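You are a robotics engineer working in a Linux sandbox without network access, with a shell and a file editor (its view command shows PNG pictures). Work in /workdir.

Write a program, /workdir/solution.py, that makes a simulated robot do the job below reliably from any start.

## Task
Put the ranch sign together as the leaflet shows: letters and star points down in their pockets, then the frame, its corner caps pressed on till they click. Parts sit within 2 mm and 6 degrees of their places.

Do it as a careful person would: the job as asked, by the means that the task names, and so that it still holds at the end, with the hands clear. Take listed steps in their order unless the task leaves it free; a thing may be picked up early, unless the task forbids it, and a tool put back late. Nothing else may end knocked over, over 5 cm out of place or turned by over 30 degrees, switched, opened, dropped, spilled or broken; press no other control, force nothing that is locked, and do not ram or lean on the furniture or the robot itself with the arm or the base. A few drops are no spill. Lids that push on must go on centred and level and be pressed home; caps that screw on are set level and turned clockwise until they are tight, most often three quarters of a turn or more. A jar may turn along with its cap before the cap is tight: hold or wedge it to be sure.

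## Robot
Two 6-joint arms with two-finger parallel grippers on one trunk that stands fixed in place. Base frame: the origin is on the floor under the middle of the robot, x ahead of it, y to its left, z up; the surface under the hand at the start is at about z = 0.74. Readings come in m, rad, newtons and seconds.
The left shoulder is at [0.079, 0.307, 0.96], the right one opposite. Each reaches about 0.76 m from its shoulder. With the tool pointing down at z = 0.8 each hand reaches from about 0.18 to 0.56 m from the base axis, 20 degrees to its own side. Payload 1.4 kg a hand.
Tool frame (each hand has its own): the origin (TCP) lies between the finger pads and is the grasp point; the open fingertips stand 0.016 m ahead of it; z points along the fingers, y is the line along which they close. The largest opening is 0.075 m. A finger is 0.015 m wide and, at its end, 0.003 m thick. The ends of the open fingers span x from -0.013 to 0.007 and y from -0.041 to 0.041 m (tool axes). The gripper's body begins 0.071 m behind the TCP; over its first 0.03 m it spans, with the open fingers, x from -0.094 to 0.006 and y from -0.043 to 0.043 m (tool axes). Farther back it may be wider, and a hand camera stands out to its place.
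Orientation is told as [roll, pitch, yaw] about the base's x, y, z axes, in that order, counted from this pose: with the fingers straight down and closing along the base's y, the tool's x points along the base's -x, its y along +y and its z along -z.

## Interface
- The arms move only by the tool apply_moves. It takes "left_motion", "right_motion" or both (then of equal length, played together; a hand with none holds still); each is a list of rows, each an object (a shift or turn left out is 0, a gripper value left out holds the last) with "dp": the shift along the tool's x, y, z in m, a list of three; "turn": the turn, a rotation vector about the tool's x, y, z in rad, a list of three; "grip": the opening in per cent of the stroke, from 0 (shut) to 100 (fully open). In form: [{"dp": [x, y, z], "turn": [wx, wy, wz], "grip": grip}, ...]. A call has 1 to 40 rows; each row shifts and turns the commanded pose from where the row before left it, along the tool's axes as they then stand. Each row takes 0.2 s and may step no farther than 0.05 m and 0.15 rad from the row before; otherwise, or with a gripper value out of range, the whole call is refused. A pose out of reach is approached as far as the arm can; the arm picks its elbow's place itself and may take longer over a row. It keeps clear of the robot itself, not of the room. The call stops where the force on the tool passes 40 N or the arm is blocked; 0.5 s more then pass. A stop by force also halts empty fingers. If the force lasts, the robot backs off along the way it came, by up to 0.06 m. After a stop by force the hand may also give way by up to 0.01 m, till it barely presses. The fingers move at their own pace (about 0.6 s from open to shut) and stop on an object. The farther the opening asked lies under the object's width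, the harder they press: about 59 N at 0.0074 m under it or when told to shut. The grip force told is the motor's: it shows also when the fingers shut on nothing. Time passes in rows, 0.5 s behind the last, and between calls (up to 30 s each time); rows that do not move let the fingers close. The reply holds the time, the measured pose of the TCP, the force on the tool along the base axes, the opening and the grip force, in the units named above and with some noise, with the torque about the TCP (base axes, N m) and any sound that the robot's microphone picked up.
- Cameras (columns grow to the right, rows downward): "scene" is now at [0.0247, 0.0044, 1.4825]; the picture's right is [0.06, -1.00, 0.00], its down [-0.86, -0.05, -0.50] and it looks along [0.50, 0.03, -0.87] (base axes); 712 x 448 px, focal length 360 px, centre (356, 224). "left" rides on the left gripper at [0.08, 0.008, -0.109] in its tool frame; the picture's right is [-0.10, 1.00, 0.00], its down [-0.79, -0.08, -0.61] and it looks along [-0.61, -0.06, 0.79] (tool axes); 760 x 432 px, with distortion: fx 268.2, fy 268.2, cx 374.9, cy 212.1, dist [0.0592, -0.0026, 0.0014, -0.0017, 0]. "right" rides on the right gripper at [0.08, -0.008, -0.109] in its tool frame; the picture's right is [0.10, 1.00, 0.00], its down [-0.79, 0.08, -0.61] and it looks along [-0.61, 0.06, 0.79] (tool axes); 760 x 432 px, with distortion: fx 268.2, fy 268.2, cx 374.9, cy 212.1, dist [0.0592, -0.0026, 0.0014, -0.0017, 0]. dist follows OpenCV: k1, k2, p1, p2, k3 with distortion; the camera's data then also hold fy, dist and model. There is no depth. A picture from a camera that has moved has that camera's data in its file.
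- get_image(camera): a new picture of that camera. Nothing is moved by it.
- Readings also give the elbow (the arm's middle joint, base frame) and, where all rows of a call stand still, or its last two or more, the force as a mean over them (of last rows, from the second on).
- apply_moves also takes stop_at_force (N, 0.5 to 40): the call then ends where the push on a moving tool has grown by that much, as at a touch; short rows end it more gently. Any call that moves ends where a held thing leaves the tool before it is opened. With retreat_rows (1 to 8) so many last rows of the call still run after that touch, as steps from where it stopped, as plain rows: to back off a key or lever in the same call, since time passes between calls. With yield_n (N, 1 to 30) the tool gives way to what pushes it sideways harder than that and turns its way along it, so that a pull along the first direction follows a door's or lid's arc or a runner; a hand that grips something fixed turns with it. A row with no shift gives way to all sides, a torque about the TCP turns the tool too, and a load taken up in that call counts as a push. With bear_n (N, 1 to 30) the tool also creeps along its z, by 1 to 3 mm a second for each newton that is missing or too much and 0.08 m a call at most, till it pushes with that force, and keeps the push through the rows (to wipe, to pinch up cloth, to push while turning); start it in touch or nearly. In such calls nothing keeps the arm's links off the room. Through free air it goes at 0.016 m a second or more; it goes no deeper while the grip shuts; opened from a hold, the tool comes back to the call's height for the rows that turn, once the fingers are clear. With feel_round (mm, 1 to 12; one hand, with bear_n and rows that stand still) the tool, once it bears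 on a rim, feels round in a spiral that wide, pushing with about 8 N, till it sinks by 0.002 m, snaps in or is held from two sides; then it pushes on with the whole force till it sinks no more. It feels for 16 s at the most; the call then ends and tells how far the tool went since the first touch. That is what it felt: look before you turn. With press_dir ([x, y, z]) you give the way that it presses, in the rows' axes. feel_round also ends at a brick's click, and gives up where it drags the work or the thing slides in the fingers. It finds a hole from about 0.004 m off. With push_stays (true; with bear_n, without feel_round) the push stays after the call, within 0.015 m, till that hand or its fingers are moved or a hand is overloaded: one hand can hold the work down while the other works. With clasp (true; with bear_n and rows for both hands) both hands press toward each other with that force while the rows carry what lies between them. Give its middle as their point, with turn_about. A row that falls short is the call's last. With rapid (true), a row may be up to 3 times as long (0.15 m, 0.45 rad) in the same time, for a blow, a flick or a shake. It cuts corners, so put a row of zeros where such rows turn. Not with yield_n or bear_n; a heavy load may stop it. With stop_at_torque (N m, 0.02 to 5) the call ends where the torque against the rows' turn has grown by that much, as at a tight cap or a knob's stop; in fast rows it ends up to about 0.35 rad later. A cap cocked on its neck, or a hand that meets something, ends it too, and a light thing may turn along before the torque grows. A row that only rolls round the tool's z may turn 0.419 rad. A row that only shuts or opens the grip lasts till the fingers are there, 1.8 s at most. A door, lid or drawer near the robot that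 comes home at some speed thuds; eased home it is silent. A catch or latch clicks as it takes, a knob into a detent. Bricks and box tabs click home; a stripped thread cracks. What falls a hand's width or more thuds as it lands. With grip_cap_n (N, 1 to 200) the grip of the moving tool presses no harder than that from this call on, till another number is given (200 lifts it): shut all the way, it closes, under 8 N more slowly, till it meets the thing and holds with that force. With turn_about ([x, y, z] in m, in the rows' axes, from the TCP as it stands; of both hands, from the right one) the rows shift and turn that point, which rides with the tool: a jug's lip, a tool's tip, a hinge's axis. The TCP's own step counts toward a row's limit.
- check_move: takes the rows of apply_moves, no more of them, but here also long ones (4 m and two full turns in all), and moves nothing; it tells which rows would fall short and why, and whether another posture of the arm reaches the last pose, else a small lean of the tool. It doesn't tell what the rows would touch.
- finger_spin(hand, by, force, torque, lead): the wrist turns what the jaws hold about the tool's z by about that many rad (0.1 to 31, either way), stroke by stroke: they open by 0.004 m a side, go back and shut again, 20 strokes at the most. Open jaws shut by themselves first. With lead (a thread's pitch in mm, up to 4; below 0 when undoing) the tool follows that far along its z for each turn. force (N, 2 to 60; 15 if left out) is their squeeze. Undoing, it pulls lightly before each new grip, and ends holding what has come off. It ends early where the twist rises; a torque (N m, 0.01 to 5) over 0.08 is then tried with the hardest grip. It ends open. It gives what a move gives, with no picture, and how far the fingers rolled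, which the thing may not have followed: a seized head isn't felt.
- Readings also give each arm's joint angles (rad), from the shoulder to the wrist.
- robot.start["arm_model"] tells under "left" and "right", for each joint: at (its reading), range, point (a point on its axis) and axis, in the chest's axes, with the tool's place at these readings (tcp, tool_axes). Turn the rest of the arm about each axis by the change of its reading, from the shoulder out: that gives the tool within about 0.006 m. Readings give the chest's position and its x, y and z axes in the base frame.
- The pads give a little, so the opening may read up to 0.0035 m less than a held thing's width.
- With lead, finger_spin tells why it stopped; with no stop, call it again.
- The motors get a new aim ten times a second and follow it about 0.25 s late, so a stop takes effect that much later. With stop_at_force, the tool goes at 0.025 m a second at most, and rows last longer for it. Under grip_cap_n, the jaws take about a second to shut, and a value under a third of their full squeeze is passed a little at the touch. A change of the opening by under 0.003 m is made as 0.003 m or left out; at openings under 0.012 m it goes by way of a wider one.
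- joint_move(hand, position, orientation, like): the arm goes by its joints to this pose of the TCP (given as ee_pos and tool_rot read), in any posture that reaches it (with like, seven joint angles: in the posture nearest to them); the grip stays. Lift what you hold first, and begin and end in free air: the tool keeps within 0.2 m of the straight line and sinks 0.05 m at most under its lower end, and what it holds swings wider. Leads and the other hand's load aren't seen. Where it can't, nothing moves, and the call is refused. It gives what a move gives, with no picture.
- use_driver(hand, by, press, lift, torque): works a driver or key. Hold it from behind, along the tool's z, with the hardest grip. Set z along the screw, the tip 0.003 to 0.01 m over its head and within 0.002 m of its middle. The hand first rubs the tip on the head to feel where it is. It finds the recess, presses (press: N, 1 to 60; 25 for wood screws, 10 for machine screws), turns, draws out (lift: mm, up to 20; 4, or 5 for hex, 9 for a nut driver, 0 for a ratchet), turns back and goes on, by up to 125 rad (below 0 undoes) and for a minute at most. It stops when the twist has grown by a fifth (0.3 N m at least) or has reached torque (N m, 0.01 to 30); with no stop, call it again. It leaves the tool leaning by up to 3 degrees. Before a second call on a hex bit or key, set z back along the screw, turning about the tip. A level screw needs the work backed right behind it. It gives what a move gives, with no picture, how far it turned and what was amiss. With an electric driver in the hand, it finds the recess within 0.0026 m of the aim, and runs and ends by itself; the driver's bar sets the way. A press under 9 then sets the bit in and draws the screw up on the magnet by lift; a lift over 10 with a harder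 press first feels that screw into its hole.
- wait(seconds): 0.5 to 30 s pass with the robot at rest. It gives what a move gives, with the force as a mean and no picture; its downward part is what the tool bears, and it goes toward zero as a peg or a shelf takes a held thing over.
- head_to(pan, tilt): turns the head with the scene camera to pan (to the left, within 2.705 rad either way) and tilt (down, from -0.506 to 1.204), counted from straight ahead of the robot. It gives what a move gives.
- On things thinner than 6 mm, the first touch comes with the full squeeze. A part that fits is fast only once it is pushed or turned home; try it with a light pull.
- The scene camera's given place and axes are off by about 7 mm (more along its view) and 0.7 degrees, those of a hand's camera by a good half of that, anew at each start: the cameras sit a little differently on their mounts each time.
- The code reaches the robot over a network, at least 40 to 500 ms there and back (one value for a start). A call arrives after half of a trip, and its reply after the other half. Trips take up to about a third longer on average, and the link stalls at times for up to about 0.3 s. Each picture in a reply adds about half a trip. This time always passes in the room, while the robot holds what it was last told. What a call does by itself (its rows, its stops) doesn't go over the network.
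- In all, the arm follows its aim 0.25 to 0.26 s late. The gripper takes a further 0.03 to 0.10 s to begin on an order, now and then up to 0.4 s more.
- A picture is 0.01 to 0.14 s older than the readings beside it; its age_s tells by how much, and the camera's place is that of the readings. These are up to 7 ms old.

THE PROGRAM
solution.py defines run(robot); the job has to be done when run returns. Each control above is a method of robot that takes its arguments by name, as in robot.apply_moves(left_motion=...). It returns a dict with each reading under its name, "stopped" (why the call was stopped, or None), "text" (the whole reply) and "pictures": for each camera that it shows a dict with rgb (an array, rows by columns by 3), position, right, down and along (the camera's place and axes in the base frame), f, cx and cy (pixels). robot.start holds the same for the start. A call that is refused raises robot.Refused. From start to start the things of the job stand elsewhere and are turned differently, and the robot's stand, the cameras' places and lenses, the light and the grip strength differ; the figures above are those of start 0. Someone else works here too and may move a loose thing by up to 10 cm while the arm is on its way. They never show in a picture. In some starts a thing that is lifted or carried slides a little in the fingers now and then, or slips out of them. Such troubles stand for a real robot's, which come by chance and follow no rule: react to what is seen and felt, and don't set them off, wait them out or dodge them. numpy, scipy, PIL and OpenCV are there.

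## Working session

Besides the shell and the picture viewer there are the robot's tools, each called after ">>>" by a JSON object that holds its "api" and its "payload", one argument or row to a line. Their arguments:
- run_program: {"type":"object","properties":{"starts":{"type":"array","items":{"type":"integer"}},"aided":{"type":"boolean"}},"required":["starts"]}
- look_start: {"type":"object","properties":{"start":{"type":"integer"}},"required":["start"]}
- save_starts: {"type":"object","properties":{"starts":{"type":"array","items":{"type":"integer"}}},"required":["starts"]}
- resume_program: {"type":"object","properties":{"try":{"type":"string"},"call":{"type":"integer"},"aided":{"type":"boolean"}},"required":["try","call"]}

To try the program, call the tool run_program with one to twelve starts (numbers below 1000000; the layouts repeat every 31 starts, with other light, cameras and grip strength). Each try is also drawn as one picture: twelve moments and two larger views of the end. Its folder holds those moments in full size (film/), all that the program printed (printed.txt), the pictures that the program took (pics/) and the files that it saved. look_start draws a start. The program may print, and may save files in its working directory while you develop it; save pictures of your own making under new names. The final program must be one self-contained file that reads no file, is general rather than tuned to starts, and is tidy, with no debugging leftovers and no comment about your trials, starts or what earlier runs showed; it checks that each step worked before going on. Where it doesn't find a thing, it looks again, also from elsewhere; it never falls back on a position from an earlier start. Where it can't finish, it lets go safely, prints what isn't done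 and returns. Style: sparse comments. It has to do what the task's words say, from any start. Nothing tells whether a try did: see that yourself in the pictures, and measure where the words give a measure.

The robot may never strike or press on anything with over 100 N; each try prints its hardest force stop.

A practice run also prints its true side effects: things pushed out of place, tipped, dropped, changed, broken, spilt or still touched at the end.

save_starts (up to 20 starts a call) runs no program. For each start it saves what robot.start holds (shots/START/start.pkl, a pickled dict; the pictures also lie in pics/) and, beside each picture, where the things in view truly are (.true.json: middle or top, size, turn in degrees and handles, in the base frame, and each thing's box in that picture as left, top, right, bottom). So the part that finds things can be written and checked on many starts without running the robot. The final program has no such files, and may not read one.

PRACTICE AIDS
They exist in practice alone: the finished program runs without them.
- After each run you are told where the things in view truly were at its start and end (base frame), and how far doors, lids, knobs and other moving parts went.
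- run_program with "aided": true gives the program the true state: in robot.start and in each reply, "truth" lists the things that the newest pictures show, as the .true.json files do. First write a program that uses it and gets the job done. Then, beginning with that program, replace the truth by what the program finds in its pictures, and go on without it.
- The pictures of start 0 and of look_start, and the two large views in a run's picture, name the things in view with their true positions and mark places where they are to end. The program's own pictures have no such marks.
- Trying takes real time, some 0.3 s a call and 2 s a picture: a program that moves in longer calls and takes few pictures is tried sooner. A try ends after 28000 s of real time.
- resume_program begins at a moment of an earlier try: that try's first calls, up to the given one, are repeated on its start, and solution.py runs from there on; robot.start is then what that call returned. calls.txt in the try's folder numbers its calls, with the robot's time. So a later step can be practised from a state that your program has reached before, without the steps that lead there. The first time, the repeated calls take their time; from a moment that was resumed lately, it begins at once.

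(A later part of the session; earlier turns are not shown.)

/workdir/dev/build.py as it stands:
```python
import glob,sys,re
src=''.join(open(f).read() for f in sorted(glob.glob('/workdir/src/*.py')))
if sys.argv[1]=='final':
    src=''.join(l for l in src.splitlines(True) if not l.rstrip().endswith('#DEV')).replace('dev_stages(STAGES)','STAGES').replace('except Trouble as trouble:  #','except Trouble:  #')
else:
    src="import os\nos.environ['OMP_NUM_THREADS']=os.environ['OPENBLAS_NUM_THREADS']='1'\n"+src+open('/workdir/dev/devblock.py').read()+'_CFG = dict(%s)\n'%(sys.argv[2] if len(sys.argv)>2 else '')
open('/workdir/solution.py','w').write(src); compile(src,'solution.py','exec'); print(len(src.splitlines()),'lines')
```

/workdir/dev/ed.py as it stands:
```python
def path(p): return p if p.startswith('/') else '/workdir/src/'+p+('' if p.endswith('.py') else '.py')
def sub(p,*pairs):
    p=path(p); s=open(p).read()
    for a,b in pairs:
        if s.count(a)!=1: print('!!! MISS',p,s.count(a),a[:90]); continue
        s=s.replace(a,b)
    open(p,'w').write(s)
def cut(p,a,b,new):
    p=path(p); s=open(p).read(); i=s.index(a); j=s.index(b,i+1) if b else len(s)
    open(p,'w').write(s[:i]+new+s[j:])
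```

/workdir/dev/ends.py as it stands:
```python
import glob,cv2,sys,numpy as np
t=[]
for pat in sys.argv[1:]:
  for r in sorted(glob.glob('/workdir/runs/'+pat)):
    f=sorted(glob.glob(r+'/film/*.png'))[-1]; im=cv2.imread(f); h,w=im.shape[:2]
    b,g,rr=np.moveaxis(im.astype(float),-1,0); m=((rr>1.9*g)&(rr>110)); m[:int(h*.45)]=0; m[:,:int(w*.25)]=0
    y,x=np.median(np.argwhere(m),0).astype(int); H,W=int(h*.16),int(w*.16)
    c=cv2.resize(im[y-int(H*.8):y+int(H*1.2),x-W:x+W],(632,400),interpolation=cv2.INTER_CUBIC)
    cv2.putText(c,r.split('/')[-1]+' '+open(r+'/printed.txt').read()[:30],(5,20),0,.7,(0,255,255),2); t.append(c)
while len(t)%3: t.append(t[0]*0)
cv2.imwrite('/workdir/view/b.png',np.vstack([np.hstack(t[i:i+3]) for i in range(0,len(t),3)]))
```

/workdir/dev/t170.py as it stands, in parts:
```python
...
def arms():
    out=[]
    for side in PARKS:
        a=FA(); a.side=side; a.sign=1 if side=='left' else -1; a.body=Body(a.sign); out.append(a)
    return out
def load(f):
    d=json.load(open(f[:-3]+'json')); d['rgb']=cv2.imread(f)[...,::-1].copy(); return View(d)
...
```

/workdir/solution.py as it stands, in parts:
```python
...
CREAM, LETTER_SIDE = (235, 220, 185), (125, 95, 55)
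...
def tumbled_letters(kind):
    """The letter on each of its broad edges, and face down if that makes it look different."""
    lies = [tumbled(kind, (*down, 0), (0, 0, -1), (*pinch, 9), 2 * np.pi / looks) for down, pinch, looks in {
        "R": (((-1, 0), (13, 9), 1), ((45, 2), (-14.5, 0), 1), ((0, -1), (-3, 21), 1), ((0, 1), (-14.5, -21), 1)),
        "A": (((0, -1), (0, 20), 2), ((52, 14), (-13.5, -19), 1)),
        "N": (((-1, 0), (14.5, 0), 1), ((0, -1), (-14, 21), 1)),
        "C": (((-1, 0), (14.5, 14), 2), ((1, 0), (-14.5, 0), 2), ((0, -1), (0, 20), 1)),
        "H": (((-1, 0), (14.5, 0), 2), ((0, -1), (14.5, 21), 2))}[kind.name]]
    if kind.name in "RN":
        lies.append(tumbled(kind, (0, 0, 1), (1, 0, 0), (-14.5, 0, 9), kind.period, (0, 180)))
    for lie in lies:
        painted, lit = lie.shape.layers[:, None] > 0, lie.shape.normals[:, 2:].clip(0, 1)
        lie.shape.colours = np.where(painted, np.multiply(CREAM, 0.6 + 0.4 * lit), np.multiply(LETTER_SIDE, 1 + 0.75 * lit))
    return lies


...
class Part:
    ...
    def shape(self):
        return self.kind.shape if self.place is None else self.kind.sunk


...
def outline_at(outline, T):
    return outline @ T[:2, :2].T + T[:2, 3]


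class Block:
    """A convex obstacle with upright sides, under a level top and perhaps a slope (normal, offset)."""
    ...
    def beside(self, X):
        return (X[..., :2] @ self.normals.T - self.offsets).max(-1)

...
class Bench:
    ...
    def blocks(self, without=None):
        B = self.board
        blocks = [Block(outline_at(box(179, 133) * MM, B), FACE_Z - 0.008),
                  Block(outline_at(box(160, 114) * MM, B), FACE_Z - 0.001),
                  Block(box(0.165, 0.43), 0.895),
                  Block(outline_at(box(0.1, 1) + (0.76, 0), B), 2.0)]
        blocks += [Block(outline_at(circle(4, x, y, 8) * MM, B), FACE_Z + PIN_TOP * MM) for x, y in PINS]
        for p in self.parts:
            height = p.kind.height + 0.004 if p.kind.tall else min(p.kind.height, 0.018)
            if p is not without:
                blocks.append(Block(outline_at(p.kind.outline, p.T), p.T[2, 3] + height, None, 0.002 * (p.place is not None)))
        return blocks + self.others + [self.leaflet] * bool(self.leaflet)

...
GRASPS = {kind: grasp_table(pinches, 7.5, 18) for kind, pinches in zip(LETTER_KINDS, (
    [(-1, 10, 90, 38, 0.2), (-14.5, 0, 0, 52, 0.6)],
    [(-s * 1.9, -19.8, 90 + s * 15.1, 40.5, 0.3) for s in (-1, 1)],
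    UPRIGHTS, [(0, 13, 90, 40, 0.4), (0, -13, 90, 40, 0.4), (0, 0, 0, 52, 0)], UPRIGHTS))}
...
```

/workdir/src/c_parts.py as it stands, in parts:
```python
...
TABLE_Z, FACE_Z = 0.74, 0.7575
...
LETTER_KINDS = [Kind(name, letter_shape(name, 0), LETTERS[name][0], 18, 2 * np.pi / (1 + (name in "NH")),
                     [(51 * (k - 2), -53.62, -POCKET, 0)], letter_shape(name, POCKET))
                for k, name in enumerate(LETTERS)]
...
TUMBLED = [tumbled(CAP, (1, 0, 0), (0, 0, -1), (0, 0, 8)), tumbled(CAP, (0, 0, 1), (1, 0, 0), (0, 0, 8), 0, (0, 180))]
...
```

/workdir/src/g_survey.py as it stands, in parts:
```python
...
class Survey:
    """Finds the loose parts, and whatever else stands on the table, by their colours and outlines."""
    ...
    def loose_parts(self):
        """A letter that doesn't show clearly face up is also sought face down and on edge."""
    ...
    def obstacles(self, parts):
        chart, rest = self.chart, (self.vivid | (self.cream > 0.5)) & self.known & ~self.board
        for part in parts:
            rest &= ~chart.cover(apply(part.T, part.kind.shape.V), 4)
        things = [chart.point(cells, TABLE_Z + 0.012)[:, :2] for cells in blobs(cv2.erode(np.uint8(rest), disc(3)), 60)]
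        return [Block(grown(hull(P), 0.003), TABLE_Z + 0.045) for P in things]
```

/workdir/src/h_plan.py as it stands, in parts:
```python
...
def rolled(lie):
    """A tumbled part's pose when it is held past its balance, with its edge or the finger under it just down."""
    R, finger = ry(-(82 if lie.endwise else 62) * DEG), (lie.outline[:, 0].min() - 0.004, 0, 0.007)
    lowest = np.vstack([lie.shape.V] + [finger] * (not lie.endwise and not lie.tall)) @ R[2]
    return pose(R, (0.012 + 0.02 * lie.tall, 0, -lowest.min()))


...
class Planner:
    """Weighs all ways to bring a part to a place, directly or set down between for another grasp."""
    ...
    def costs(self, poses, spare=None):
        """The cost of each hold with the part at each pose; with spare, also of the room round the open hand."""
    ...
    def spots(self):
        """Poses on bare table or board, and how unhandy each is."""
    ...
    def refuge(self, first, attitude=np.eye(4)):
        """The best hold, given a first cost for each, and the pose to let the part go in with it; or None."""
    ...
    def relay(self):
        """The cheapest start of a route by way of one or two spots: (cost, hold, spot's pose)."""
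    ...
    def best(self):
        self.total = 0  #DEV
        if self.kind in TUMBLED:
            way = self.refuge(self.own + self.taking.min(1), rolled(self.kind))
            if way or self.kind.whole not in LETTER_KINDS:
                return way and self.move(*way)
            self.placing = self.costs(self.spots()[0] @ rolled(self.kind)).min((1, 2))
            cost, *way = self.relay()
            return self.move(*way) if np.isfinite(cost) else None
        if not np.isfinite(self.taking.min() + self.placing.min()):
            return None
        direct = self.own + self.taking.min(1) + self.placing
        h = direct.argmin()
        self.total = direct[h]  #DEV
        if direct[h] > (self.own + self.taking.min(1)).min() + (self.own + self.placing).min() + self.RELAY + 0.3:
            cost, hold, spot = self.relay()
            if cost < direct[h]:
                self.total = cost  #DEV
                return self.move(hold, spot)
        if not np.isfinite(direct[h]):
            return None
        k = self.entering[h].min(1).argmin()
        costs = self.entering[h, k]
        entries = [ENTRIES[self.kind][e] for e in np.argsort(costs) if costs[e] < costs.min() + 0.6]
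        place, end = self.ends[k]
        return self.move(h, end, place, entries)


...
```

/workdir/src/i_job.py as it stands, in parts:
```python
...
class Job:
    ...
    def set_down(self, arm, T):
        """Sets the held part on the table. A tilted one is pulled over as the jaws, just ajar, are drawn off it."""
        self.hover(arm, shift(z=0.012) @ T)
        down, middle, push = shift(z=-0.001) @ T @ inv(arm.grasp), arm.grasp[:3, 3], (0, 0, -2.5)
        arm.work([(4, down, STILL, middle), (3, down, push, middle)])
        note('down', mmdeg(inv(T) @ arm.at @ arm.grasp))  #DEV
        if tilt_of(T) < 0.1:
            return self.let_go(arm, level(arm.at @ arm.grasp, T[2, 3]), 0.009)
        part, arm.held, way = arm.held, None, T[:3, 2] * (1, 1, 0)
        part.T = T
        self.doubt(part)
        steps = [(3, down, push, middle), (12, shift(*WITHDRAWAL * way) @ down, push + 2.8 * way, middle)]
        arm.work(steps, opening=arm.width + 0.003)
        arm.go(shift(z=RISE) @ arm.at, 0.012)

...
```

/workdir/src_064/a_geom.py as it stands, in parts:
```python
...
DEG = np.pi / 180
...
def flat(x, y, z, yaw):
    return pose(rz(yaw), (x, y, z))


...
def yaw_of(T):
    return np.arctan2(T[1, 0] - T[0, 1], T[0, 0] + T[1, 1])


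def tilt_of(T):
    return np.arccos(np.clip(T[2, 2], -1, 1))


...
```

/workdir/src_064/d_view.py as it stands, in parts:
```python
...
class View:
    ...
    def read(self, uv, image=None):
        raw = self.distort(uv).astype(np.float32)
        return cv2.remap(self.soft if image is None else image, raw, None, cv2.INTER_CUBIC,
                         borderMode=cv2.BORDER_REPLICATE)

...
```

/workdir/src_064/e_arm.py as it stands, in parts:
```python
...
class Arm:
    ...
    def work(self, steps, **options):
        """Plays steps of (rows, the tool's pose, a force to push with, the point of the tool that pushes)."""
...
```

```bash
cd /workdir; ls runs/067_start253/pics | head -30 | tr '\n' ' '; grep -n "" runs/067_start253/calls.txt | sed -n 30,56p | tr '\n' ';'; python - <<'EOF'
import pickle,numpy as np
np.set_printoptions(precision=3,suppress=True)
L=pickle.load(open('/workdir/runs/067_start253/log.pkl','rb'))['log']
for i in range(36,56):
    l=L[i]; r=l['reply']
    t=[x for x in r.get('truth',[]) if x['name'].startswith('wooden r')]
    print(i,l['name'],r.get('clock'),np.array(r.get('right_ee_pos',0)),np.array(r.get('right_tool_rot',0)),r.get('right_gripper_width'),r.get('right_grip_force'),t and (np.array(t[0]['centre']),t[0]['tilt']))
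EOF
```

```text
000_left.json 000_left.png 000_right.json 000_right.png 000_scene.json 000_scene.png 004_scene.json 004_scene.png 007_right.json 007_right.png 009_right.json 009_right.png 012_right.json 012_right.png 014_right.json 014_right.png 017_right.json 017_right.png 020_right.json 020_right.png 027_right.json 027_right.png 035_scene.json 035_scene.png 037_left.json 037_left.png 040_left.json 040_left.png 042_left.json 042_left.png 30:30 55.1 s get_image;31:31 57.9 s apply_moves;32:32 58.0 s get_image;33:33 61.5 s apply_moves;34:34 61.6 s get_image;35:35 64.5 s apply_moves;36:36 64.5 s get_image;37:37 68.0 s apply_moves;38:38 68.1 s get_image;39:39 81.9 s apply_moves;40:40 84.8 s apply_moves;41:41 84.8 s get_image;42:42 86.5 s apply_moves;43:43 87.9 s apply_moves;44:44 88.0 s get_image;45:45 89.2 s apply_moves;46:46 91.3 s apply_moves;47:47 92.7 s apply_moves;48:48 97.5 s apply_moves;49:49 97.6 s get_image;50:50 100.0 s apply_moves;51:51 103.8 s apply_moves;52:52 105.8 s apply_moves;53:53 112.0 s apply_moves;54:54 113.1 s head_to;55:55 113.2 s get_image;56:56 118.5 s apply_moves;36 apply_moves 68.0 [ 0.314 -0.401  1.086] [-0.037 -0.728 -0.33 ] 0.054 0.1 (array([ 0.342, -0.19 ,  0.76 ]), 90)
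37 get_image None 0 0 None None (array([ 0.342, -0.19 ,  0.76 ]), 90)
38 apply_moves 81.9 [ 0.313 -0.402  1.087] [-0.038 -0.73  -0.33 ] 0.054 0.1 (array([ 0.342, -0.19 ,  0.76 ]), 90)
39 apply_moves 84.8 [ 0.327 -0.189  0.825] [-0.021 -0.04  -0.412] 0.032 0.1 (array([ 0.342, -0.19 ,  0.76 ]), 90)
40 get_image None 0 0 None None (array([ 0.342, -0.19 ,  0.76 ]), 90)
41 apply_moves 86.5 [ 0.329 -0.182  0.8  ] [-0.032 -0.033 -0.368] 0.032 0.1 (array([ 0.342, -0.19 ,  0.76 ]), 90)
42 apply_moves 87.9 [ 0.331 -0.182  0.781] [-0.028 -0.038 -0.365] 0.032 0.1 (array([ 0.342, -0.19 ,  0.76 ]), 90)
43 get_image None 0 0 None None (array([ 0.342, -0.19 ,  0.76 ]), 90)
44 apply_moves 89.2 [ 0.331 -0.182  0.781] [-0.028 -0.039 -0.367] 0.032 0.0 (array([ 0.342, -0.19 ,  0.76 ]), 90)
45 apply_moves 91.3 [ 0.332 -0.183  0.781] [-0.028 -0.038 -0.368] 0.0178 14.3 (array([ 0.342, -0.189,  0.76 ]), 90)
46 apply_moves 92.7 [ 0.332 -0.183  0.781] [-0.028 -0.038 -0.368] 0.0172 51.3 (array([ 0.342, -0.189,  0.76 ]), 90)
47 apply_moves 97.5 [0.489 0.264 0.807] [ 1.107 -0.002 -1.07 ] 0.0172 51.0 (array([0.52 , 0.252, 0.782]), 151)
48 get_image None 0 0 None None (array([0.52 , 0.252, 0.782]), 151)
49 apply_moves 100.0 [0.487 0.268 0.799] [ 1.119  0.017 -1.082] 0.0172 51.1 (array([0.52 , 0.256, 0.775]), 152)
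50 apply_moves 103.8 [0.457 0.251 0.794] [ 1.108  0.021 -1.075] 0.0196 9.2 (array([0.491, 0.24 , 0.772]), 168)
51 apply_moves 105.8 [0.456 0.251 0.839] [ 1.108  0.023 -1.073] 0.0192 7.3 (array([0.49 , 0.242, 0.814]), 165)
52 apply_moves 112.0 [ 0.317 -0.399  1.084] [-0.024 -0.728 -0.34 ] 0.0192 6.8 (array([ 0.342, -0.401,  1.071]), 100)
53 head_to 113.1 [ 0.317 -0.399  1.084] [-0.024 -0.728 -0.34 ] 0.0192 6.8 (array([ 0.342, -0.401,  1.071]), 100)
54 get_image None 0 0 None None (array([ 0.342, -0.401,  1.071]), 100)
55 apply_moves 118.5 [ 0.316 -0.399  1.084] [-0.024 -0.726 -0.34 ] 0.0192 6.7 (array([ 0.342, -0.401,  1.071]), 100)
```

```bash
cd /workdir/dev; cat > e175.py <<'EOF'
from ed import *
sub('h_plan',("""            self.placing = self.costs(self.spots()[0] @ rolled(self.kind)).min((1, 2))
            cost, *way = self.relay()
""","""            alone = np.where(np.eye(len(self.holds)), 0, np.inf)
            self.placing = np.array([0 if self.refuge(first, rolled(self.kind)) else np.inf for first in alone])
            cost, *way = self.relay()
"""))
sub('i_job',("        arm.work(steps, opening=arm.width + 0.003)\n","        arm.work(steps, opening=arm.width + (0.008 if part.kind.whole in LETTER_KINDS else 0.003))\n"))
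EOF
PYTHONPATH=. python e175.py; cat > t174.py <<'EOF'
exec(open('t170.py').read().split('k0=')[0])
f0='/workdir/runs/067_start250/pics/004_scene.png'
sv=Survey(load(f0)); b=sv.bench; b.parts=sv.loose_parts(); b.others=sv.obstacles(b.parts); A=arms()
p=[p for p in b.parts if p.kind.name=='R'][0]
k=TUMBLED[16]
for xy,z,yaw in (((0.458,0.126),FACE_Z,0),((0.458,0.126),FACE_Z,180),((0.458,0.126),FACE_Z,90),((0.522,-0.185),TABLE_Z,0),((0.522,-0.185),TABLE_Z,90),((0.522,-0.185),TABLE_Z,180),((0.522,-0.185),TABLE_Z,270)):
    p.kind,p.T=k,flat(*xy,z,yaw*DEG); out=[]
    for n in range(5):
        t0=time.time(); P=Planner(b,A,p,Counter()); m=P.best()
        if not m: out.append(None); break
        out.append((m.arm.side,round(m.grasp.lean/DEG),round(tilt_of(m.end)/DEG),m.end[:2,3].round(2),round(yaw_of(m.end)/DEG),round(time.time()-t0,1)))
        if tilt_of(m.end)>.1: break
        p.T=m.end
    print(xy,yaw,out)
print(P.placing if hasattr(P,'placing') else '')
EOF
time python t174.py
```

```text
(0.458, 0.126) 0 [('left', 0, 0, array([0.51, 0.13]), 90, 3.0), ('left', 28, 82, array([0.48, 0.14]), 50, 0.1)]
(0.458, 0.126) 180 [('left', 28, 82, array([0.48, 0.14]), 50, 0.1)]
(0.458, 0.126) 90 [('left', 28, 82, array([0.48, 0.14]), 50, 0.1)]
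(0.522, -0.185) 0 [('right', 10, 0, array([ 0.47, -0.07]), 90, 3.3), ('left', 28, 82, array([0.48, 0.14]), 50, 0.1)]
(0.522, -0.185) 90 [('right', 20, 82, array([ 0.47, -0.05]), 90, 0.1)]
(0.522, -0.185) 180 [('right', 41, 82, array([ 0.42, -0.21]), 110, 0.2)]
(0.522, -0.185) 270 [('right', -30, 82, array([0.48, 0.14]), 10, 0.2)]

real	0m9.221s
user	0m8.963s
sys	0m0.110s
```

```bash
cd /workdir/dev; cat > e176.py <<'EOF'
from ed import *
sub('c_parts',("""        lie.shape.colours = np.where(painted, np.multiply(CREAM, 0.6 + 0.4 * lit), np.multiply(LETTER_SIDE, 1 + 0.75 * lit))
""","""        lie.shape.colours = np.where(painted, (0.6 + 0.4 * lit) * CREAM, (1 + 0.75 * lit) * LETTER_SIDE)
"""))
sub('f_bench',("""            height = p.kind.height + 0.004 if p.kind.tall else min(p.kind.height, 0.018)
            if p is not without:
                blocks.append(Block(outline_at(p.kind.outline, p.T), p.T[2, 3] + height, None, 0.002 * (p.place is not None)))
""","""            top = p.T[2, 3] + (p.kind.height + 0.004 if p.kind.tall else min(p.kind.height, 0.018))
            if p is not without:
                blocks.append(Block(outline_at(p.kind.outline, p.T), top, give=0.002 * (p.place is not None)))
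"""))
EOF
PYTHONPATH=. python e176.py; python build.py final; cd ..; awk 'length>120{print FILENAME": "FNR": "length}' solution.py; python -m pyflakes solution.py 2>&1 | head; diff final_058.py solution.py; grep -n "note(\|DEV\|open(" solution.py
```

```text
2334 lines
python3.13: No module named pyflakes
197a198
> CREAM, LETTER_SIDE = (235, 220, 185), (125, 95, 55)
209c210
<     return Shape().prism(LETTERS[name][0], foot, 18, (235, 220, 185), (125, 95, 55), 0, LETTERS[name][1])
---
>     return Shape().prism(LETTERS[name][0], foot, 18, CREAM, LETTER_SIDE, 0, LETTERS[name][1])
238c239
<         self.radius = np.linalg.norm(self.outline, axis=1).max()
---
>         self.radius, self.tall = np.linalg.norm(self.outline, axis=1).max(), height > 30
256c257,258
<     shape.face([list(np.flatnonzero(kind.shape.V[:, 2] == 0)[::-1])], shape.faces[0][1], 0)
---
>     low = np.flatnonzero(kind.shape.V[:, 2] == 0)
>     shape.face([list(run[::-1]) for run in np.split(low, np.flatnonzero(np.diff(low) > 1) + 1)], shape.faces[0][1], 1)
258c260,261
<     lie.upright, lie.pinches = pose(R, -origin), [((R @ pinch - origin / MM)[1], heading) for heading in headings]
---
>     lie.upright, lie.endwise, (x, y, _) = pose(R, -origin), headings[0] == 0, R @ pinch - origin / MM
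>     lie.pinches = [(x, 0, heading) if lie.endwise else (0, y, heading) for heading in headings]
261a265,280
> def tumbled_letters(kind):
>     """The letter on each of its broad edges, and face down if that makes it look different."""
>     lies = [tumbled(kind, (*down, 0), (0, 0, -1), (*pinch, 9), 2 * np.pi / looks) for down, pinch, looks in {
>         "R": (((-1, 0), (13, 9), 1), ((45, 2), (-14.5, 0), 1), ((0, -1), (-3, 21), 1), ((0, 1), (-14.5, -21), 1)),
>         "A": (((0, -1), (0, 20), 2), ((52, 14), (-13.5, -19), 1)),
>         "N": (((-1, 0), (14.5, 0), 1), ((0, -1), (-14, 21), 1)),
>         "C": (((-1, 0), (14.5, 14), 2), ((1, 0), (-14.5, 0), 2), ((0, -1), (0, 20), 1)),
>         "H": (((-1, 0), (14.5, 0), 2), ((0, -1), (14.5, 21), 2))}[kind.name]]
>     if kind.name in "RN":
>         lies.append(tumbled(kind, (0, 0, 1), (1, 0, 0), (-14.5, 0, 9), kind.period, (0, 180)))
>     for lie in lies:
>         painted, lit = lie.shape.layers[:, None] > 0, lie.shape.normals[:, 2:].clip(0, 1)
>         lie.shape.colours = np.where(painted, (0.6 + 0.4 * lit) * CREAM, (1 + 0.75 * lit) * LETTER_SIDE)
>     return lies
> 
> 
271c290
<         lie.pinches = [(50 - half, 90), (half - 50, 270)]
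---
>         lie.endwise, lie.pinches = False, [(0, 50 - half, 90), (0, half - 50, 270)]
288,289c307
< ON_DOME = tumbled(CAP, (0, 0, 1), (1, 0, 0), (0, 0, 8), 0, (0, 180))
< TUMBLED = [tumbled(CAP, (1, 0, 0), (0, 0, -1), (0, 0, 8)), ON_DOME]
---
> TUMBLED = [tumbled(CAP, (1, 0, 0), (0, 0, -1), (0, 0, 8)), tumbled(CAP, (0, 0, 1), (1, 0, 0), (0, 0, 8), 0, (0, 180))]
293a312
> TUMBLED += [lie for kind in LETTER_KINDS for lie in tumbled_letters(kind)]
983,984c1002,1005
<         blocks += [Block(outline_at(p.kind.outline, p.T), p.T[2, 3] + min(p.kind.height, 0.018),
<                          give=0.002 * (p.place is not None)) for p in self.parts if p is not without]
---
>         for p in self.parts:
>             top = p.T[2, 3] + (p.kind.height + 0.004 if p.kind.tall else min(p.kind.height, 0.018))
>             if p is not without:
>                 blocks.append(Block(outline_at(p.kind.outline, p.T), top, give=0.002 * (p.place is not None)))
1115,1116c1136,1137
<             if whole is CAP and kind is not CAP:
<                 score += 0.2 * self.bore(fit.T @ kind.upright)
---
>             if kind is not whole:
>                 score += 0.2 * self.bore(fit.T @ kind.upright) if whole is CAP else -0.04 * (whole in LETTER_KINDS)
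1258a1280
>         self.open = ~self.board | chart.cover(apply(bench.board, np.insert(box(0.16, 0.114), 2, 0, 1)))
1326c1348
<         loops = [cells[loop] for loop in kind.shape.faces[-1][0]] if kind in LETTER_KINDS else [hull(cells)]
---
>         loops = [cells[loop] for loop in kind.shape.faces[-1][0]] if kind.whole in LETTER_KINDS else [hull(cells)]
1358,1359c1380
<         face = chart.cover(apply(self.bench.board, np.insert(box(0.16, 0.114), 2, 0, 1)), 0)
<         field = np.float32((2 * self.wood - 1) * (self.known & (face | ~self.board)))
---
>         field = np.float32((2 * self.wood - 1) * (self.known & self.open))
1378a1400,1415
>     def standing(self, parts):
>         """Candidates for letters on edge, at each patch of a letter's size that is nothing else."""
>         chart, found = self.chart, []
>         rest = (self.vivid | (np.maximum(self.wood, self.cream) > 0.5)) & self.known & self.open
>         pockets = [Part(kind, self.bench.board @ T) for kind in LETTER_KINDS + [STAR] for T in kind.places]
>         for part in parts + pockets:
>             rest &= ~chart.cover(apply(part.T, part.kind.shape.V), 2)
>         for cells in blobs(cv2.morphologyEx(np.uint8(rest), cv2.MORPH_OPEN, disc(5)), 150):
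>             middle, size = cv2.minEnclosingCircle(np.float32(cells))
>             floor = self.bench.floor(chart.point(middle, FACE_Z + 0.02))
>             T = flat(*chart.point(middle, floor + 0.023)[:2], floor, 0)
>             wooden = self.wood[cells[:, 1], cells[:, 0]].mean()
>             if size * CELL < 0.05 and wooden > 0.1:
>                 found += [(0.6 + 0.1 * wooden, Part(lie, T)) for lie in TUMBLED if lie.tall]
>         return found
> 
1380c1417
<         """The best candidates that don't overlap, no more of a kind than are still to be placed."""
---
>         """A letter that doesn't show clearly face up is also sought face down and on edge."""
1382a1420,1429
>         unclear = set(LETTER_KINDS) - {p.kind.whole for p in self.bench.parts + self.choose(found, 0.85)}
>         lies = [lie for lie in TUMBLED if lie.whole in unclear and not lie.tall]
>         if lies:
>             found += [(score - 0.05, part) for score, part in self.small_parts(lies, self.cream)]
>         if unclear:
>             found += self.standing([p for p in self.choose(found, 0.7) if p.kind.whole is not CAP])
>         return self.choose(found, 0.45)
> 
>     def choose(self, found, least):
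>         """The best candidates that don't overlap, no more of a kind than are still to be placed."""
1385,1386c1432,1433
<             kind = part.kind
<             if (score < 0.45 or kind not in self.kinds or any(alike(p, part) for p in self.bench.ruled_out)
---
>             kind, part.doubted = part.kind.whole, part.kind in TUMBLED
>             if (score < least or kind not in self.kinds or any(alike(p, part) for p in self.bench.ruled_out)
1389c1436
<             cover = self.chart.cover(apply(part.T, np.insert(kind.outline, 2, kind.height, 1)))
---
>             cover = self.chart.cover(apply(part.T, np.insert(part.kind.outline, 2, part.kind.height, 1)))
1425a1473,1474
> CASINGS = np.array([((-94, -50, -120), (-52, -40, -68), (66, -24, -130)),
>                     ((6, 50, -68), (6, 40, -41), (98, 24, -102))]) * MM
1464,1465c1513,1520
< GRASPS.update({lie: grasp_table([(0, y, heading, np.ptp(lie.outline[:, 0]) / MM, 0) for y, heading in lie.pinches],
<                                 7, 17, [0]) for lie in TUMBLED})
---
> 
> 
> def lie_grasps(lie):
>     tip, width = lie.height / MM - 15 if lie.tall else 7, np.ptp(lie.outline[:, int(lie.endwise)]) / MM
>     return grasp_table([(*pinch, width, 0) for pinch in lie.pinches], tip, tip + 10, [0])
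> 
> 
> GRASPS.update({lie: lie_grasps(lie) for lie in TUMBLED})
1470,1472c1525,1527
<     R, finger = ry(-(82 if lie is ON_DOME else 62) * DEG), (lie.outline[:, 0].min() - 0.004, 0, 0.007)
<     lowest = np.vstack([lie.shape.V] + [finger] * (lie is not ON_DOME)) @ R[2]
<     return pose(R, (0.012, 0, -lowest.min()))
---
>     R, finger = ry(-(82 if lie.endwise else 62) * DEG), (lie.outline[:, 0].min() - 0.004, 0, 0.007)
>     lowest = np.vstack([lie.shape.V] + [finger] * (not lie.endwise and not lie.tall)) @ R[2]
>     return pose(R, (0.012 + 0.02 * lie.tall, 0, -lowest.min()))
1534a1590
>     bulky = np.full(len(T), np.inf)
1538c1594,1598
<     return (gap - 0.004 * (HAND_POINTS[:, 2] < -0.02)).min(1)
---
>         if block.top < 0.85:
>             peaks = ((np.insert(block.corners, 2, block.top, 1) - T[near, None, :3, 3]) @ T[near, :3, :3])[:, :, None]
>             outside = np.maximum(CASINGS[0] - peaks, peaks - CASINGS[1]).max(-1).min((1, 2))
>             bulky[near] = np.minimum(bulky[near], outside)
>     return np.minimum((gap - 0.004 * (HAND_POINTS[:, 2] < -0.02)).min(1), bulky - 0.004)
1702c1762,1767
<             return way and self.move(*way)
---
>             if way or self.kind.whole not in LETTER_KINDS:
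>                 return way and self.move(*way)
>             alone = np.where(np.eye(len(self.holds)), 0, np.inf)
>             self.placing = np.array([0 if self.refuge(first, rolled(self.kind)) else np.inf for first in alone])
>             cost, *way = self.relay()
>             return self.move(*way) if np.isfinite(cost) else None
1850c1915
<             part.doubted = not first and not any(alike(part, p) for p in before if not p.doubted)
---
>             part.doubted |= not first and not any(alike(part, p) for p in before if not p.doubted)
1892a1958
>                 bench.others = [other for other in bench.others if other.beside(part.T[:3, 3]) > 0.01]
1995c2061
<         arm.work(steps, opening=arm.width + 0.003)
---
>         arm.work(steps, opening=arm.width + (0.008 if part.kind.whole in LETTER_KINDS else 0.003))
```

```bash
cd /workdir/dev; cat > e177.py <<'EOF'
from ed import *
sub('i_job',("""                bench.others = [other for other in bench.others if other.beside(part.T[:3, 3]) > 0.01]
""","""                if part.kind.tall:
                    bench.others = [other for other in bench.others if other.beside(part.T[:3, 3]) > 0.01]
"""))
EOF
PYTHONPATH=. python e177.py; python build.py final; cd ..; sed -n 1,75p src/b_mesh.py; grep -n "layers" solution.py; python - <<'EOF'
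import importlib.util, numpy as np
def ld(f,n):
    s=importlib.util.spec_from_file_location(n,f); m=importlib.util.module_from_spec(s); s.loader.exec_module(m); return m
a,b=ld('final_058.py','a'),ld('solution.py','b')
for x,y in zip(a.KINDS+a.TUMBLED,b.KINDS+b.TUMBLED):
    print(x.name,y.tall,round(y.height,4),np.array_equal(x.shape.edges,y.shape.edges),np.array_equal(x.shape.layers,y.shape.layers),np.allclose([g.T for g in a.GRASPS[x]],[g.T for g in b.GRASPS[y]]),np.allclose([g.width for g in a.GRASPS[x]],[g.width for g in b.GRASPS[y]]), x in a.TUMBLED and np.allclose(a.rolled(x),b.rolled(y)))
EOF
```

```text
2335 lines


# ---------------------------------------------------------------- shapes

class Shape:
    """Flat faces in painting order (by layer, then from far to near)."""

    def __init__(self):
        self.V, self.faces = np.zeros((0, 3)), []

    def points(self, P):
        self.V = np.vstack([self.V, P])
        return list(range(len(self.V) - len(P), len(self.V)))

    def face(self, loops, colour, layer, smooth=False):
        self.faces.append((loops, colour, layer, smooth))

    def ring(self, outline, z):
        return self.points(np.c_[outline, np.full(len(outline), z)] * MM)

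    def band(self, low, high, colour, layer, smooth=False):
        for k in range(len(low)):
            self.face([[low[k - 1], low[k], high[k], high[k - 1]]], colour, layer, smooth)

    def prism(self, outline, z0, z1, top, side, layer=0, holes=(), hole_z=None, hole_side=None):
        loops = []
        for k, line in enumerate([outline, *holes]):
            line = np.array(line, float)[::-1 if k else 1]
            loops.append(self.ring(line, z1))
            low = self.ring(line, hole_z if k and hole_z is not None else z0)
            self.band(low, loops[-1], hole_side if k and hole_side else side, layer, is_round(line))
        self.face(loops, top, layer + 1)
        return self

    def lathe(self, profile, colour, top, layer=0, at=(0, 0)):
        rings = [self.ring(circle(r, *at), z) for r, z in profile]
        for low, high in zip(rings, rings[1:]):
            self.band(low, high, colour, layer, True)
        self.face([rings[-1]], top, layer + 1, top == colour)
        return self

    def done(self):
        normals, sides = [], {}
        for f, (loops, *_) in enumerate(self.faces):
            P = self.V[loops[0]]
            n = np.cross(P, np.roll(P, -1, 0)).sum(0)
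            normals.append(n / norm(n))
            for loop in loops:
                for a, b in zip(loop, loop[1:] + loop[:1]):
                    sides.setdefault((min(a, b), max(a, b)), []).append(f)
        self.normals = np.array(normals)
        self.centres = np.array([self.V[f[0][0]].mean(0) for f in self.faces])
        self.colours = np.array([f[1] for f in self.faces], float)
        self.layers = np.array([f[2] for f in self.faces])
        self.edges = np.array([(a, b, f[0], f[-1]) for (a, b), f in sides.items()])
        smooth = np.array([f[3] for f in self.faces])
        f, g = self.edges[:, 2:].T
        self.soft = smooth[f] & smooth[g] & (f != g)
        return self


def circle(r, x=0.0, y=0.0, n=20):
    a = np.arange(n) * 2 * np.pi / n
    return np.c_[x + r * np.cos(a), y + r * np.sin(a)]


def is_round(line):
    return len(line) == 20


def box(x, y):
    return np.array([(-x, -y), (x, -y), (x, y), (-x, y)], float)
157:        self.layers = np.array([f[2] for f in self.faces])
276:        painted, lit = lie.shape.layers[:, None] > 0, lie.shape.normals[:, 2:].clip(0, 1)
425:            for f in np.lexsort((-(away ** 2).sum(1), shape.layers)):
R False 0.018 True True True True False
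A False 0.018 True True True True False
N False 0.018 True True True True False
C False 0.018 True True True True False
H False 0.018 True True True True False
star point False 0.023 True True True True False
short rail False 0.016 True True True True False
long rail False 0.016 True True True True False
cap False 0.016 True True True True False
cap False 0.0198 True False True True True
cap False 0.016 True False True True True
star point False 0.0207 True False True True True
star point False 0.025 True False True True True
star point False 0.0281 True False True True True
star point False 0.0207 True False True True True
star point False 0.025 True False True True True
star point False 0.0281 True False True True True
short rail False 0.022 True True True True True
short rail False 0.016 True True True True True
long rail False 0.022 True True True True True
long rail False 0.016 True True True True True
```

```bash
cd /workdir; cp solution.py final_068.py; cp -r src src_068; nproc; for d in runs/058_* runs/060_*; do echo $d $(stat -c %y $d/pics/000_scene.png | cut -c12-19) $(stat -c %y $d/film.png | cut -c12-19) $(tail -1 $d/calls.txt); done
```

```text
2
runs/058_start244 00:00:00 00:00:00 415 805.5 s apply_moves
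runs/058_start245 00:00:00 00:00:00 408 943.1 s apply_moves
runs/058_start246 00:00:00 00:00:00 497 1055.8 s apply_moves
runs/058_start247 00:00:00 00:00:00 509 1037.9 s apply_moves
runs/058_start248 00:00:00 00:00:00 766 1740.7 s apply_moves
runs/058_start301 00:00:00 00:00:00 708 1443.8 s apply_moves
runs/060_start249 00:00:00 00:00:00 451 1072.5 s apply_moves
runs/060_start250 00:00:00 00:00:00 490 1016.9 s apply_moves
runs/060_start251 00:00:00 00:00:00 464 918.4 s apply_moves
runs/060_start252 00:00:00 00:00:00 457 608.6 s get_image
runs/060_start253 00:00:00 00:00:00 504 986.7 s apply_moves
runs/060_start254 00:00:00 00:00:00 488 942.5 s apply_moves
```

>>> {"api": "run_program", "payload": {
  "starts": [314,302,303,304,305,306]
}}

```text
start 314: the program ran to its end; ended at 1098 s after 453 calls; force stops 0; side effects: none; picture: runs/068_start314/film.png
truly, at the start (base frame, m): wooden r letter middle [0.269, -0.348, 0.749], turned 151.0 degrees; wooden a letter middle [0.413, -0.239, 0.749], turned -121.0 degrees; wooden n letter middle [0.472, -0.329, 0.749], turned -98.0 degrees; wooden c letter middle [0.215, 0.017, 0.749], turned -126.0 degrees; wooden h letter middle [0.264, -0.436, 0.749], turned 36.0 degrees; star point middle [0.231, -0.191, 0.751], turned 19.0 degrees; star point middle [0.599, -0.331, 0.751], turned 28.0 degrees; star point middle [0.299, -0.186, 0.751], turned 167.0 degrees; star point middle [0.371, -0.371, 0.751], turned 23.0 degrees; star point middle [0.486, -0.189, 0.751], turned -79.0 degrees; short frame rail middle [0.315, 0.286, 0.748], turned 6.0 degrees; long frame rail middle [0.389, 0.387, 0.748], turned 1.0 degrees; short frame rail middle [0.396, 0.538, 0.748], turned -171.0 degrees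; long frame rail middle [0.37, 0.443, 0.748], turned -3.0 degrees; corner cap middle [0.397, -0.174, 0.748], turned -173.0 degrees; corner cap middle [0.298, -0.269, 0.748], turned 117.0 degrees
truly, at the end (base frame, m): wooden r letter middle [0.331, 0.151, 0.762], turned -90.0 degrees; wooden a letter middle [0.331, 0.1, 0.762], turned -90.0 degrees; wooden n letter middle [0.331, 0.049, 0.762], turned -90.0 degrees; wooden c letter middle [0.331, -0.001, 0.762], turned -90.0 degrees; wooden h letter middle [0.331, -0.053, 0.762], turned 90.0 degrees; star point middle [0.392, 0.032, 0.764], turned 126.0 degrees; star point middle [0.444, 0.049, 0.764], turned -91.0 degrees; star point middle [0.392, 0.066, 0.764], turned 54.0 degrees; star point middle [0.424, 0.077, 0.764], turned -18.0 degrees; star point middle [0.424, 0.021, 0.764], turned -162.0 degrees; short frame rail middle [0.385, 0.199, 0.766], turned 0.0 degrees; long frame rail middle [0.282, 0.05, 0.766], turned -90.0 degrees; short frame rail middle [0.385, -0.1, 0.766], turned -180.0 degrees; long frame rail middle [0.488, 0.049, 0.766], turned -90.0 degrees; corner cap middle [0.282, -0.1, 0.783], turned 128.0 degrees; corner cap middle [0.488, -0.1, 0.783], turned 37.0 degrees

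start 302: the program ran to its end; ended at 1026 s after 449 calls; force stops 0; side effects: none; picture: runs/068_start302/film.png
truly, at the start (base frame, m): wooden r letter middle [0.311, -0.279, 0.749], turned 45.0 degrees; wooden a letter middle [0.222, -0.333, 0.749], turned -148.0 degrees; wooden n letter middle [0.556, -0.206, 0.749], turned -117.0 degrees; wooden c letter middle [0.468, -0.173, 0.749], turned -176.0 degrees; wooden h letter middle [0.276, -0.442, 0.749], turned 81.0 degrees; star point middle [0.606, -0.407, 0.751], turned -171.0 degrees; star point middle [0.279, -0.17, 0.751], turned 175.0 degrees; star point middle [0.54, -0.302, 0.751], turned 97.0 degrees; star point middle [0.557, -0.134, 0.751], turned -68.0 degrees; star point middle [0.353, -0.403, 0.751], turned 96.0 degrees; short frame rail middle [0.386, 0.29, 0.748], turned -6.0 degrees; long frame rail middle [0.4, 0.488, 0.748], turned 12.0 degrees; short frame rail middle [0.374, 0.342, 0.748], turned 0.0 degrees; long frame rail middle [0.403, 0.392, 0.748], turned 3.0 degrees; corner cap middle [0.391, -0.267, 0.748], turned 144.0 degrees; corner cap middle [0.463, -0.375, 0.748], turned 95.0 degrees
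truly, at the end (base frame, m): wooden r letter middle [0.331, 0.152, 0.762], turned -90.0 degrees; wooden a letter middle [0.331, 0.101, 0.762], turned -90.0 degrees; wooden n letter middle [0.331, 0.05, 0.762], turned -90.0 degrees; wooden c letter middle [0.331, 0.0, 0.762], turned -90.0 degrees; wooden h letter middle [0.331, -0.051, 0.762], turned 90.0 degrees; star point middle [0.444, 0.051, 0.764], turned -89.0 degrees; star point middle [0.392, 0.067, 0.764], turned 54.0 degrees; star point middle [0.392, 0.034, 0.764], turned 126.0 degrees; star point middle [0.424, 0.078, 0.764], turned -18.0 degrees; star point middle [0.424, 0.023, 0.764], turned -162.0 degrees; short frame rail middle [0.386, -0.099, 0.766], turned 0.0 degrees; long frame rail middle [0.282, 0.051, 0.766], turned -90.0 degrees; short frame rail middle [0.385, 0.2, 0.766], turned 0.0 degrees; long frame rail middle [0.489, 0.051, 0.766], turned -90.0 degrees; corner cap middle [0.283, -0.099, 0.783], turned 88.0 degrees; corner cap middle [0.282, 0.199, 0.783], turned -4.0 degrees

start 303: the program ran to its end; ended at 1162 s after 474 calls; force stops 0; side effects: none; picture: runs/068_start303/film.png
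truly, at the start (base frame, m): wooden r letter middle [0.29, -0.453, 0.749], turned 78.0 degrees; wooden a letter middle [0.41, -0.236, 0.749], turned -71.0 degrees; wooden n letter middle [0.396, -0.405, 0.749], turned 97.0 degrees; wooden c letter middle [0.227, -0.319, 0.749], turned 155.0 degrees; wooden h letter middle [0.25, -0.539, 0.749], turned -115.0 degrees; star point middle [0.599, -0.313, 0.751], turned -116.0 degrees; star point middle [0.348, -0.522, 0.751], turned -155.0 degrees; star point middle [0.325, -0.285, 0.751], turned -105.0 degrees; star point middle [0.219, -0.147, 0.751], turned 145.0 degrees; star point middle [0.311, -0.347, 0.751], turned -173.0 degrees; short frame rail middle [0.289, 0.219, 0.748], turned 175.0 degrees; long frame rail middle [0.385, 0.352, 0.748], turned 1.0 degrees; short frame rail middle [0.346, 0.298, 0.748], turned -1.0 degrees; long frame rail middle [0.414, 0.459, 0.748], turned 5.0 degrees; corner cap middle [0.533, -0.298, 0.748], turned 154.0 degrees; corner cap middle [0.549, -0.049, 0.748], turned 112.0 degrees
truly, at the end (base frame, m): wooden r letter middle [0.332, 0.102, 0.762], turned -90.0 degrees; wooden a letter middle [0.332, 0.051, 0.762], turned -90.0 degrees; wooden n letter middle [0.332, 0.0, 0.762], turned 90.0 degrees; wooden c letter middle [0.332, -0.051, 0.762], turned -90.0 degrees; wooden h letter middle [0.332, -0.102, 0.762], turned -90.0 degrees; star point middle [0.425, 0.028, 0.764], turned -18.0 degrees; star point middle [0.392, 0.017, 0.764], turned 54.0 degrees; star point middle [0.393, -0.017, 0.764], turned 127.0 degrees; star point middle [0.425, -0.028, 0.764], turned -163.0 degrees; star point middle [0.445, 0.0, 0.764], turned -90.0 degrees; short frame rail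 middle [0.386, 0.149, 0.766], turned 180.0 degrees; long frame rail middle [0.283, 0.001, 0.766], turned -90.0 degrees; short frame rail middle [0.386, -0.149, 0.766], turned 0.0 degrees; long frame rail middle [0.489, 0.0, 0.766], turned -90.0 degrees; corner cap middle [0.489, -0.149, 0.783], turned -7.0 degrees; corner cap middle [0.283, 0.149, 0.783], turned 159.0 degrees

start 304: the program ran to its end; ended at 1088 s after 512 calls; force stops 0; side effects: none; picture: runs/068_start304/film.png
truly, at the start (base frame, m): wooden r letter middle [0.484, -0.343, 0.749], turned -73.0 degrees; wooden a letter middle [0.689, -0.205, 0.749], turned -137.0 degrees; wooden n letter middle [0.248, 0.08, 0.749], turned -161.0 degrees; wooden c letter middle [0.357, -0.118, 0.749], turned -33.0 degrees; wooden h letter middle [0.312, -0.269, 0.749], turned 121.0 degrees; star point middle [0.474, -0.089, 0.751], turned -57.0 degrees; star point middle [0.524, -0.172, 0.751], turned -65.0 degrees; star point middle [0.351, -0.382, 0.751], turned -30.0 degrees; star point middle [0.694, -0.343, 0.751], turned 90.0 degrees; star point middle [0.416, -0.221, 0.751], turned 36.0 degrees; short frame rail middle [0.478, 0.408, 0.748], turned 173.0 degrees; long frame rail middle [0.417, 0.492, 0.748], turned -7.0 degrees; short frame rail middle [0.422, 0.666, 0.748], turned -24.0 degrees; long frame rail middle [0.508, 0.555, 0.748], turned 1.0 degrees; corner cap middle [0.588, 0.204, 0.748], turned -62.0 degrees; corner cap middle [0.23, -0.103, 0.748], turned 23.0 degrees
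truly, at the end (base frame, m): wooden r letter middle [0.382, 0.252, 0.762], turned -89.0 degrees; wooden a letter middle [0.382, 0.2, 0.762], turned -90.0 degrees; wooden n letter middle [0.382, 0.15, 0.762], turned -90.0 degrees; wooden c letter middle [0.381, 0.099, 0.762], turned -90.0 degrees; wooden h letter middle [0.381, 0.048, 0.762], turned 90.0 degrees; star point middle [0.495, 0.15, 0.764], turned -91.0 degrees; star point middle [0.474, 0.122, 0.764], turned -161.0 degrees; star point middle [0.442, 0.167, 0.764], turned 54.0 degrees; star point middle [0.442, 0.132, 0.764], turned 126.0 degrees; star point middle [0.475, 0.177, 0.764], turned -19.0 degrees; short frame rail middle [0.436, 0.0, 0.766], turned -180.0 degrees; long frame rail middle [0.539, 0.15, 0.766], turned -90.0 degrees; short frame rail middle [0.436, 0.299, 0.766], turned 0.0 degrees; long frame rail middle [0.332, 0.15, 0.766], turned -90.0 degrees; corner cap middle [0.333, 0.299, 0.783], turned 116.0 degrees; corner cap middle [0.539, 0.299, 0.783], turned -78.0 degrees

start 305: the program ran to its end; ended at 1135 s after 558 calls; force stops 0; side effects: none; picture: runs/068_start305/film.png
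truly, at the start (base frame, m): wooden r letter middle [0.432, -0.242, 0.749], turned 78.0 degrees; wooden a letter middle [0.565, -0.239, 0.749], turned -103.0 degrees; wooden n letter middle [0.559, -0.363, 0.749], turned 28.0 degrees; wooden c letter middle [0.318, 0.014, 0.749], turned -167.0 degrees; wooden h letter middle [0.349, -0.244, 0.749], turned -167.0 degrees; star point middle [0.752, -0.36, 0.751], turned 71.0 degrees; star point middle [0.312, -0.102, 0.751], turned -73.0 degrees; star point middle [0.464, -0.319, 0.751], turned 153.0 degrees; star point middle [0.325, -0.165, 0.751], turned 7.0 degrees; star point middle [0.366, -0.36, 0.751], turned -45.0 degrees; short frame rail middle [0.317, 0.216, 0.748], turned -90.0 degrees; long frame rail middle [0.486, 0.585, 0.748], turned -7.0 degrees; short frame rail middle [0.425, 0.403, 0.748], turned 176.0 degrees; long frame rail middle [0.49, 0.516, 0.748], turned 4.0 degrees; corner cap middle [0.702, -0.2, 0.748], turned 145.0 degrees; corner cap middle [0.522, -0.137, 0.748], turned -1.0 degrees
truly, at the end (base frame, m): wooden r letter middle [0.431, 0.203, 0.762], turned -90.0 degrees; wooden a letter middle [0.43, 0.152, 0.762], turned -90.0 degrees; wooden n letter middle [0.43, 0.101, 0.762], turned 90.0 degrees; wooden c letter middle [0.43, 0.05, 0.762], turned -89.0 degrees; wooden h letter middle [0.43, -0.001, 0.762], turned 90.0 degrees; star point middle [0.543, 0.101, 0.764], turned -90.0 degrees; star point middle [0.491, 0.084, 0.764], turned 126.0 degrees; star point middle [0.523, 0.129, 0.764], turned -18.0 degrees; star point middle [0.491, 0.118, 0.764], turned 54.0 degrees; star point middle [0.523, 0.073, 0.764], turned -162.0 degrees; short frame rail middle [0.484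, 0.25, 0.766], turned 0.0 degrees; long frame rail middle [0.587, 0.101, 0.766], turned -90.0 degrees; short frame rail middle [0.484, -0.048, 0.766], turned 180.0 degrees; long frame rail middle [0.381, 0.101, 0.766], turned -90.0 degrees; corner cap middle [0.587, -0.048, 0.783], turned 156.0 degrees; corner cap middle [0.381, -0.048, 0.783], turned 18.0 degrees

start 306: the program ran to its end; ended at 810 s after 415 calls; force stops 0; side effects: none; picture: runs/068_start306/film.png
truly, at the start (base frame, m): wooden r letter middle [0.23, -0.151, 0.749], turned -144.0 degrees; wooden a letter middle [0.318, -0.383, 0.749], turned -92.0 degrees; wooden n letter middle [0.422, -0.304, 0.749], turned 152.0 degrees; wooden c letter middle [0.468, -0.145, 0.749], turned -82.0 degrees; wooden h letter middle [0.24, -0.252, 0.749], turned -51.0 degrees; star point middle [0.619, -0.337, 0.751], turned 113.0 degrees; star point middle [0.553, -0.037, 0.751], turned -82.0 degrees; star point middle [0.495, -0.242, 0.751], turned -84.0 degrees; star point middle [0.408, -0.418, 0.751], turned -36.0 degrees; star point middle [0.475, -0.419, 0.751], turned -26.0 degrees; short frame rail middle [0.43, 0.332, 0.748], turned -6.0 degrees; long frame rail middle [0.411, 0.443, 0.748], turned -1.0 degrees; short frame rail middle [0.399, 0.388, 0.748], turned 0.0 degrees; long frame rail middle [0.399, 0.579, 0.748], turned 6.0 degrees; corner cap middle [0.525, -0.186, 0.748], turned 158.0 degrees; corner cap middle [0.567, -0.164, 0.748], turned 180.0 degrees
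truly, at the end (base frame, m): wooden r letter middle [0.331, 0.201, 0.762], turned -90.0 degrees; wooden a letter middle [0.331, 0.15, 0.762], turned -90.0 degrees; wooden n letter middle [0.331, 0.099, 0.762], turned 90.0 degrees; wooden c letter middle [0.331, 0.048, 0.762], turned -90.0 degrees; wooden h letter middle [0.331, -0.003, 0.762], turned 90.0 degrees; star point middle [0.424, 0.072, 0.764], turned -162.0 degrees; star point middle [0.444, 0.099, 0.764], turned -90.0 degrees; star point middle [0.424, 0.126, 0.764], turned -18.0 degrees; star point middle [0.392, 0.116, 0.764], turned 54.0 degrees; star point middle [0.391, 0.082, 0.764], turned 126.0 degrees; short frame rail middle [0.385, -0.05, 0.766], turned 0.0 degrees; long frame rail middle [0.488, 0.099, 0.766], turned -90.0 degrees; short frame rail middle [0.385, 0.249, 0.766], turned 0.0 degrees; long frame rail middle [0.282, 0.099, 0.766], turned -90.0 degrees; corner cap middle [0.488, -0.05, 0.783], turned -4.0 degrees; corner cap middle [0.282, 0.248, 0.783], turned -101.0 degrees
```

```bash
cd /workdir; python dev/ends.py '068_*'; wc -c runs/068_*/printed.txt; cat runs/068_*/printed.txt | head
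```

```text
0 runs/068_start302/printed.txt
0 runs/068_start303/printed.txt
0 runs/068_start304/printed.txt
0 runs/068_start305/printed.txt
0 runs/068_start306/printed.txt
0 runs/068_start314/printed.txt
0 total
```

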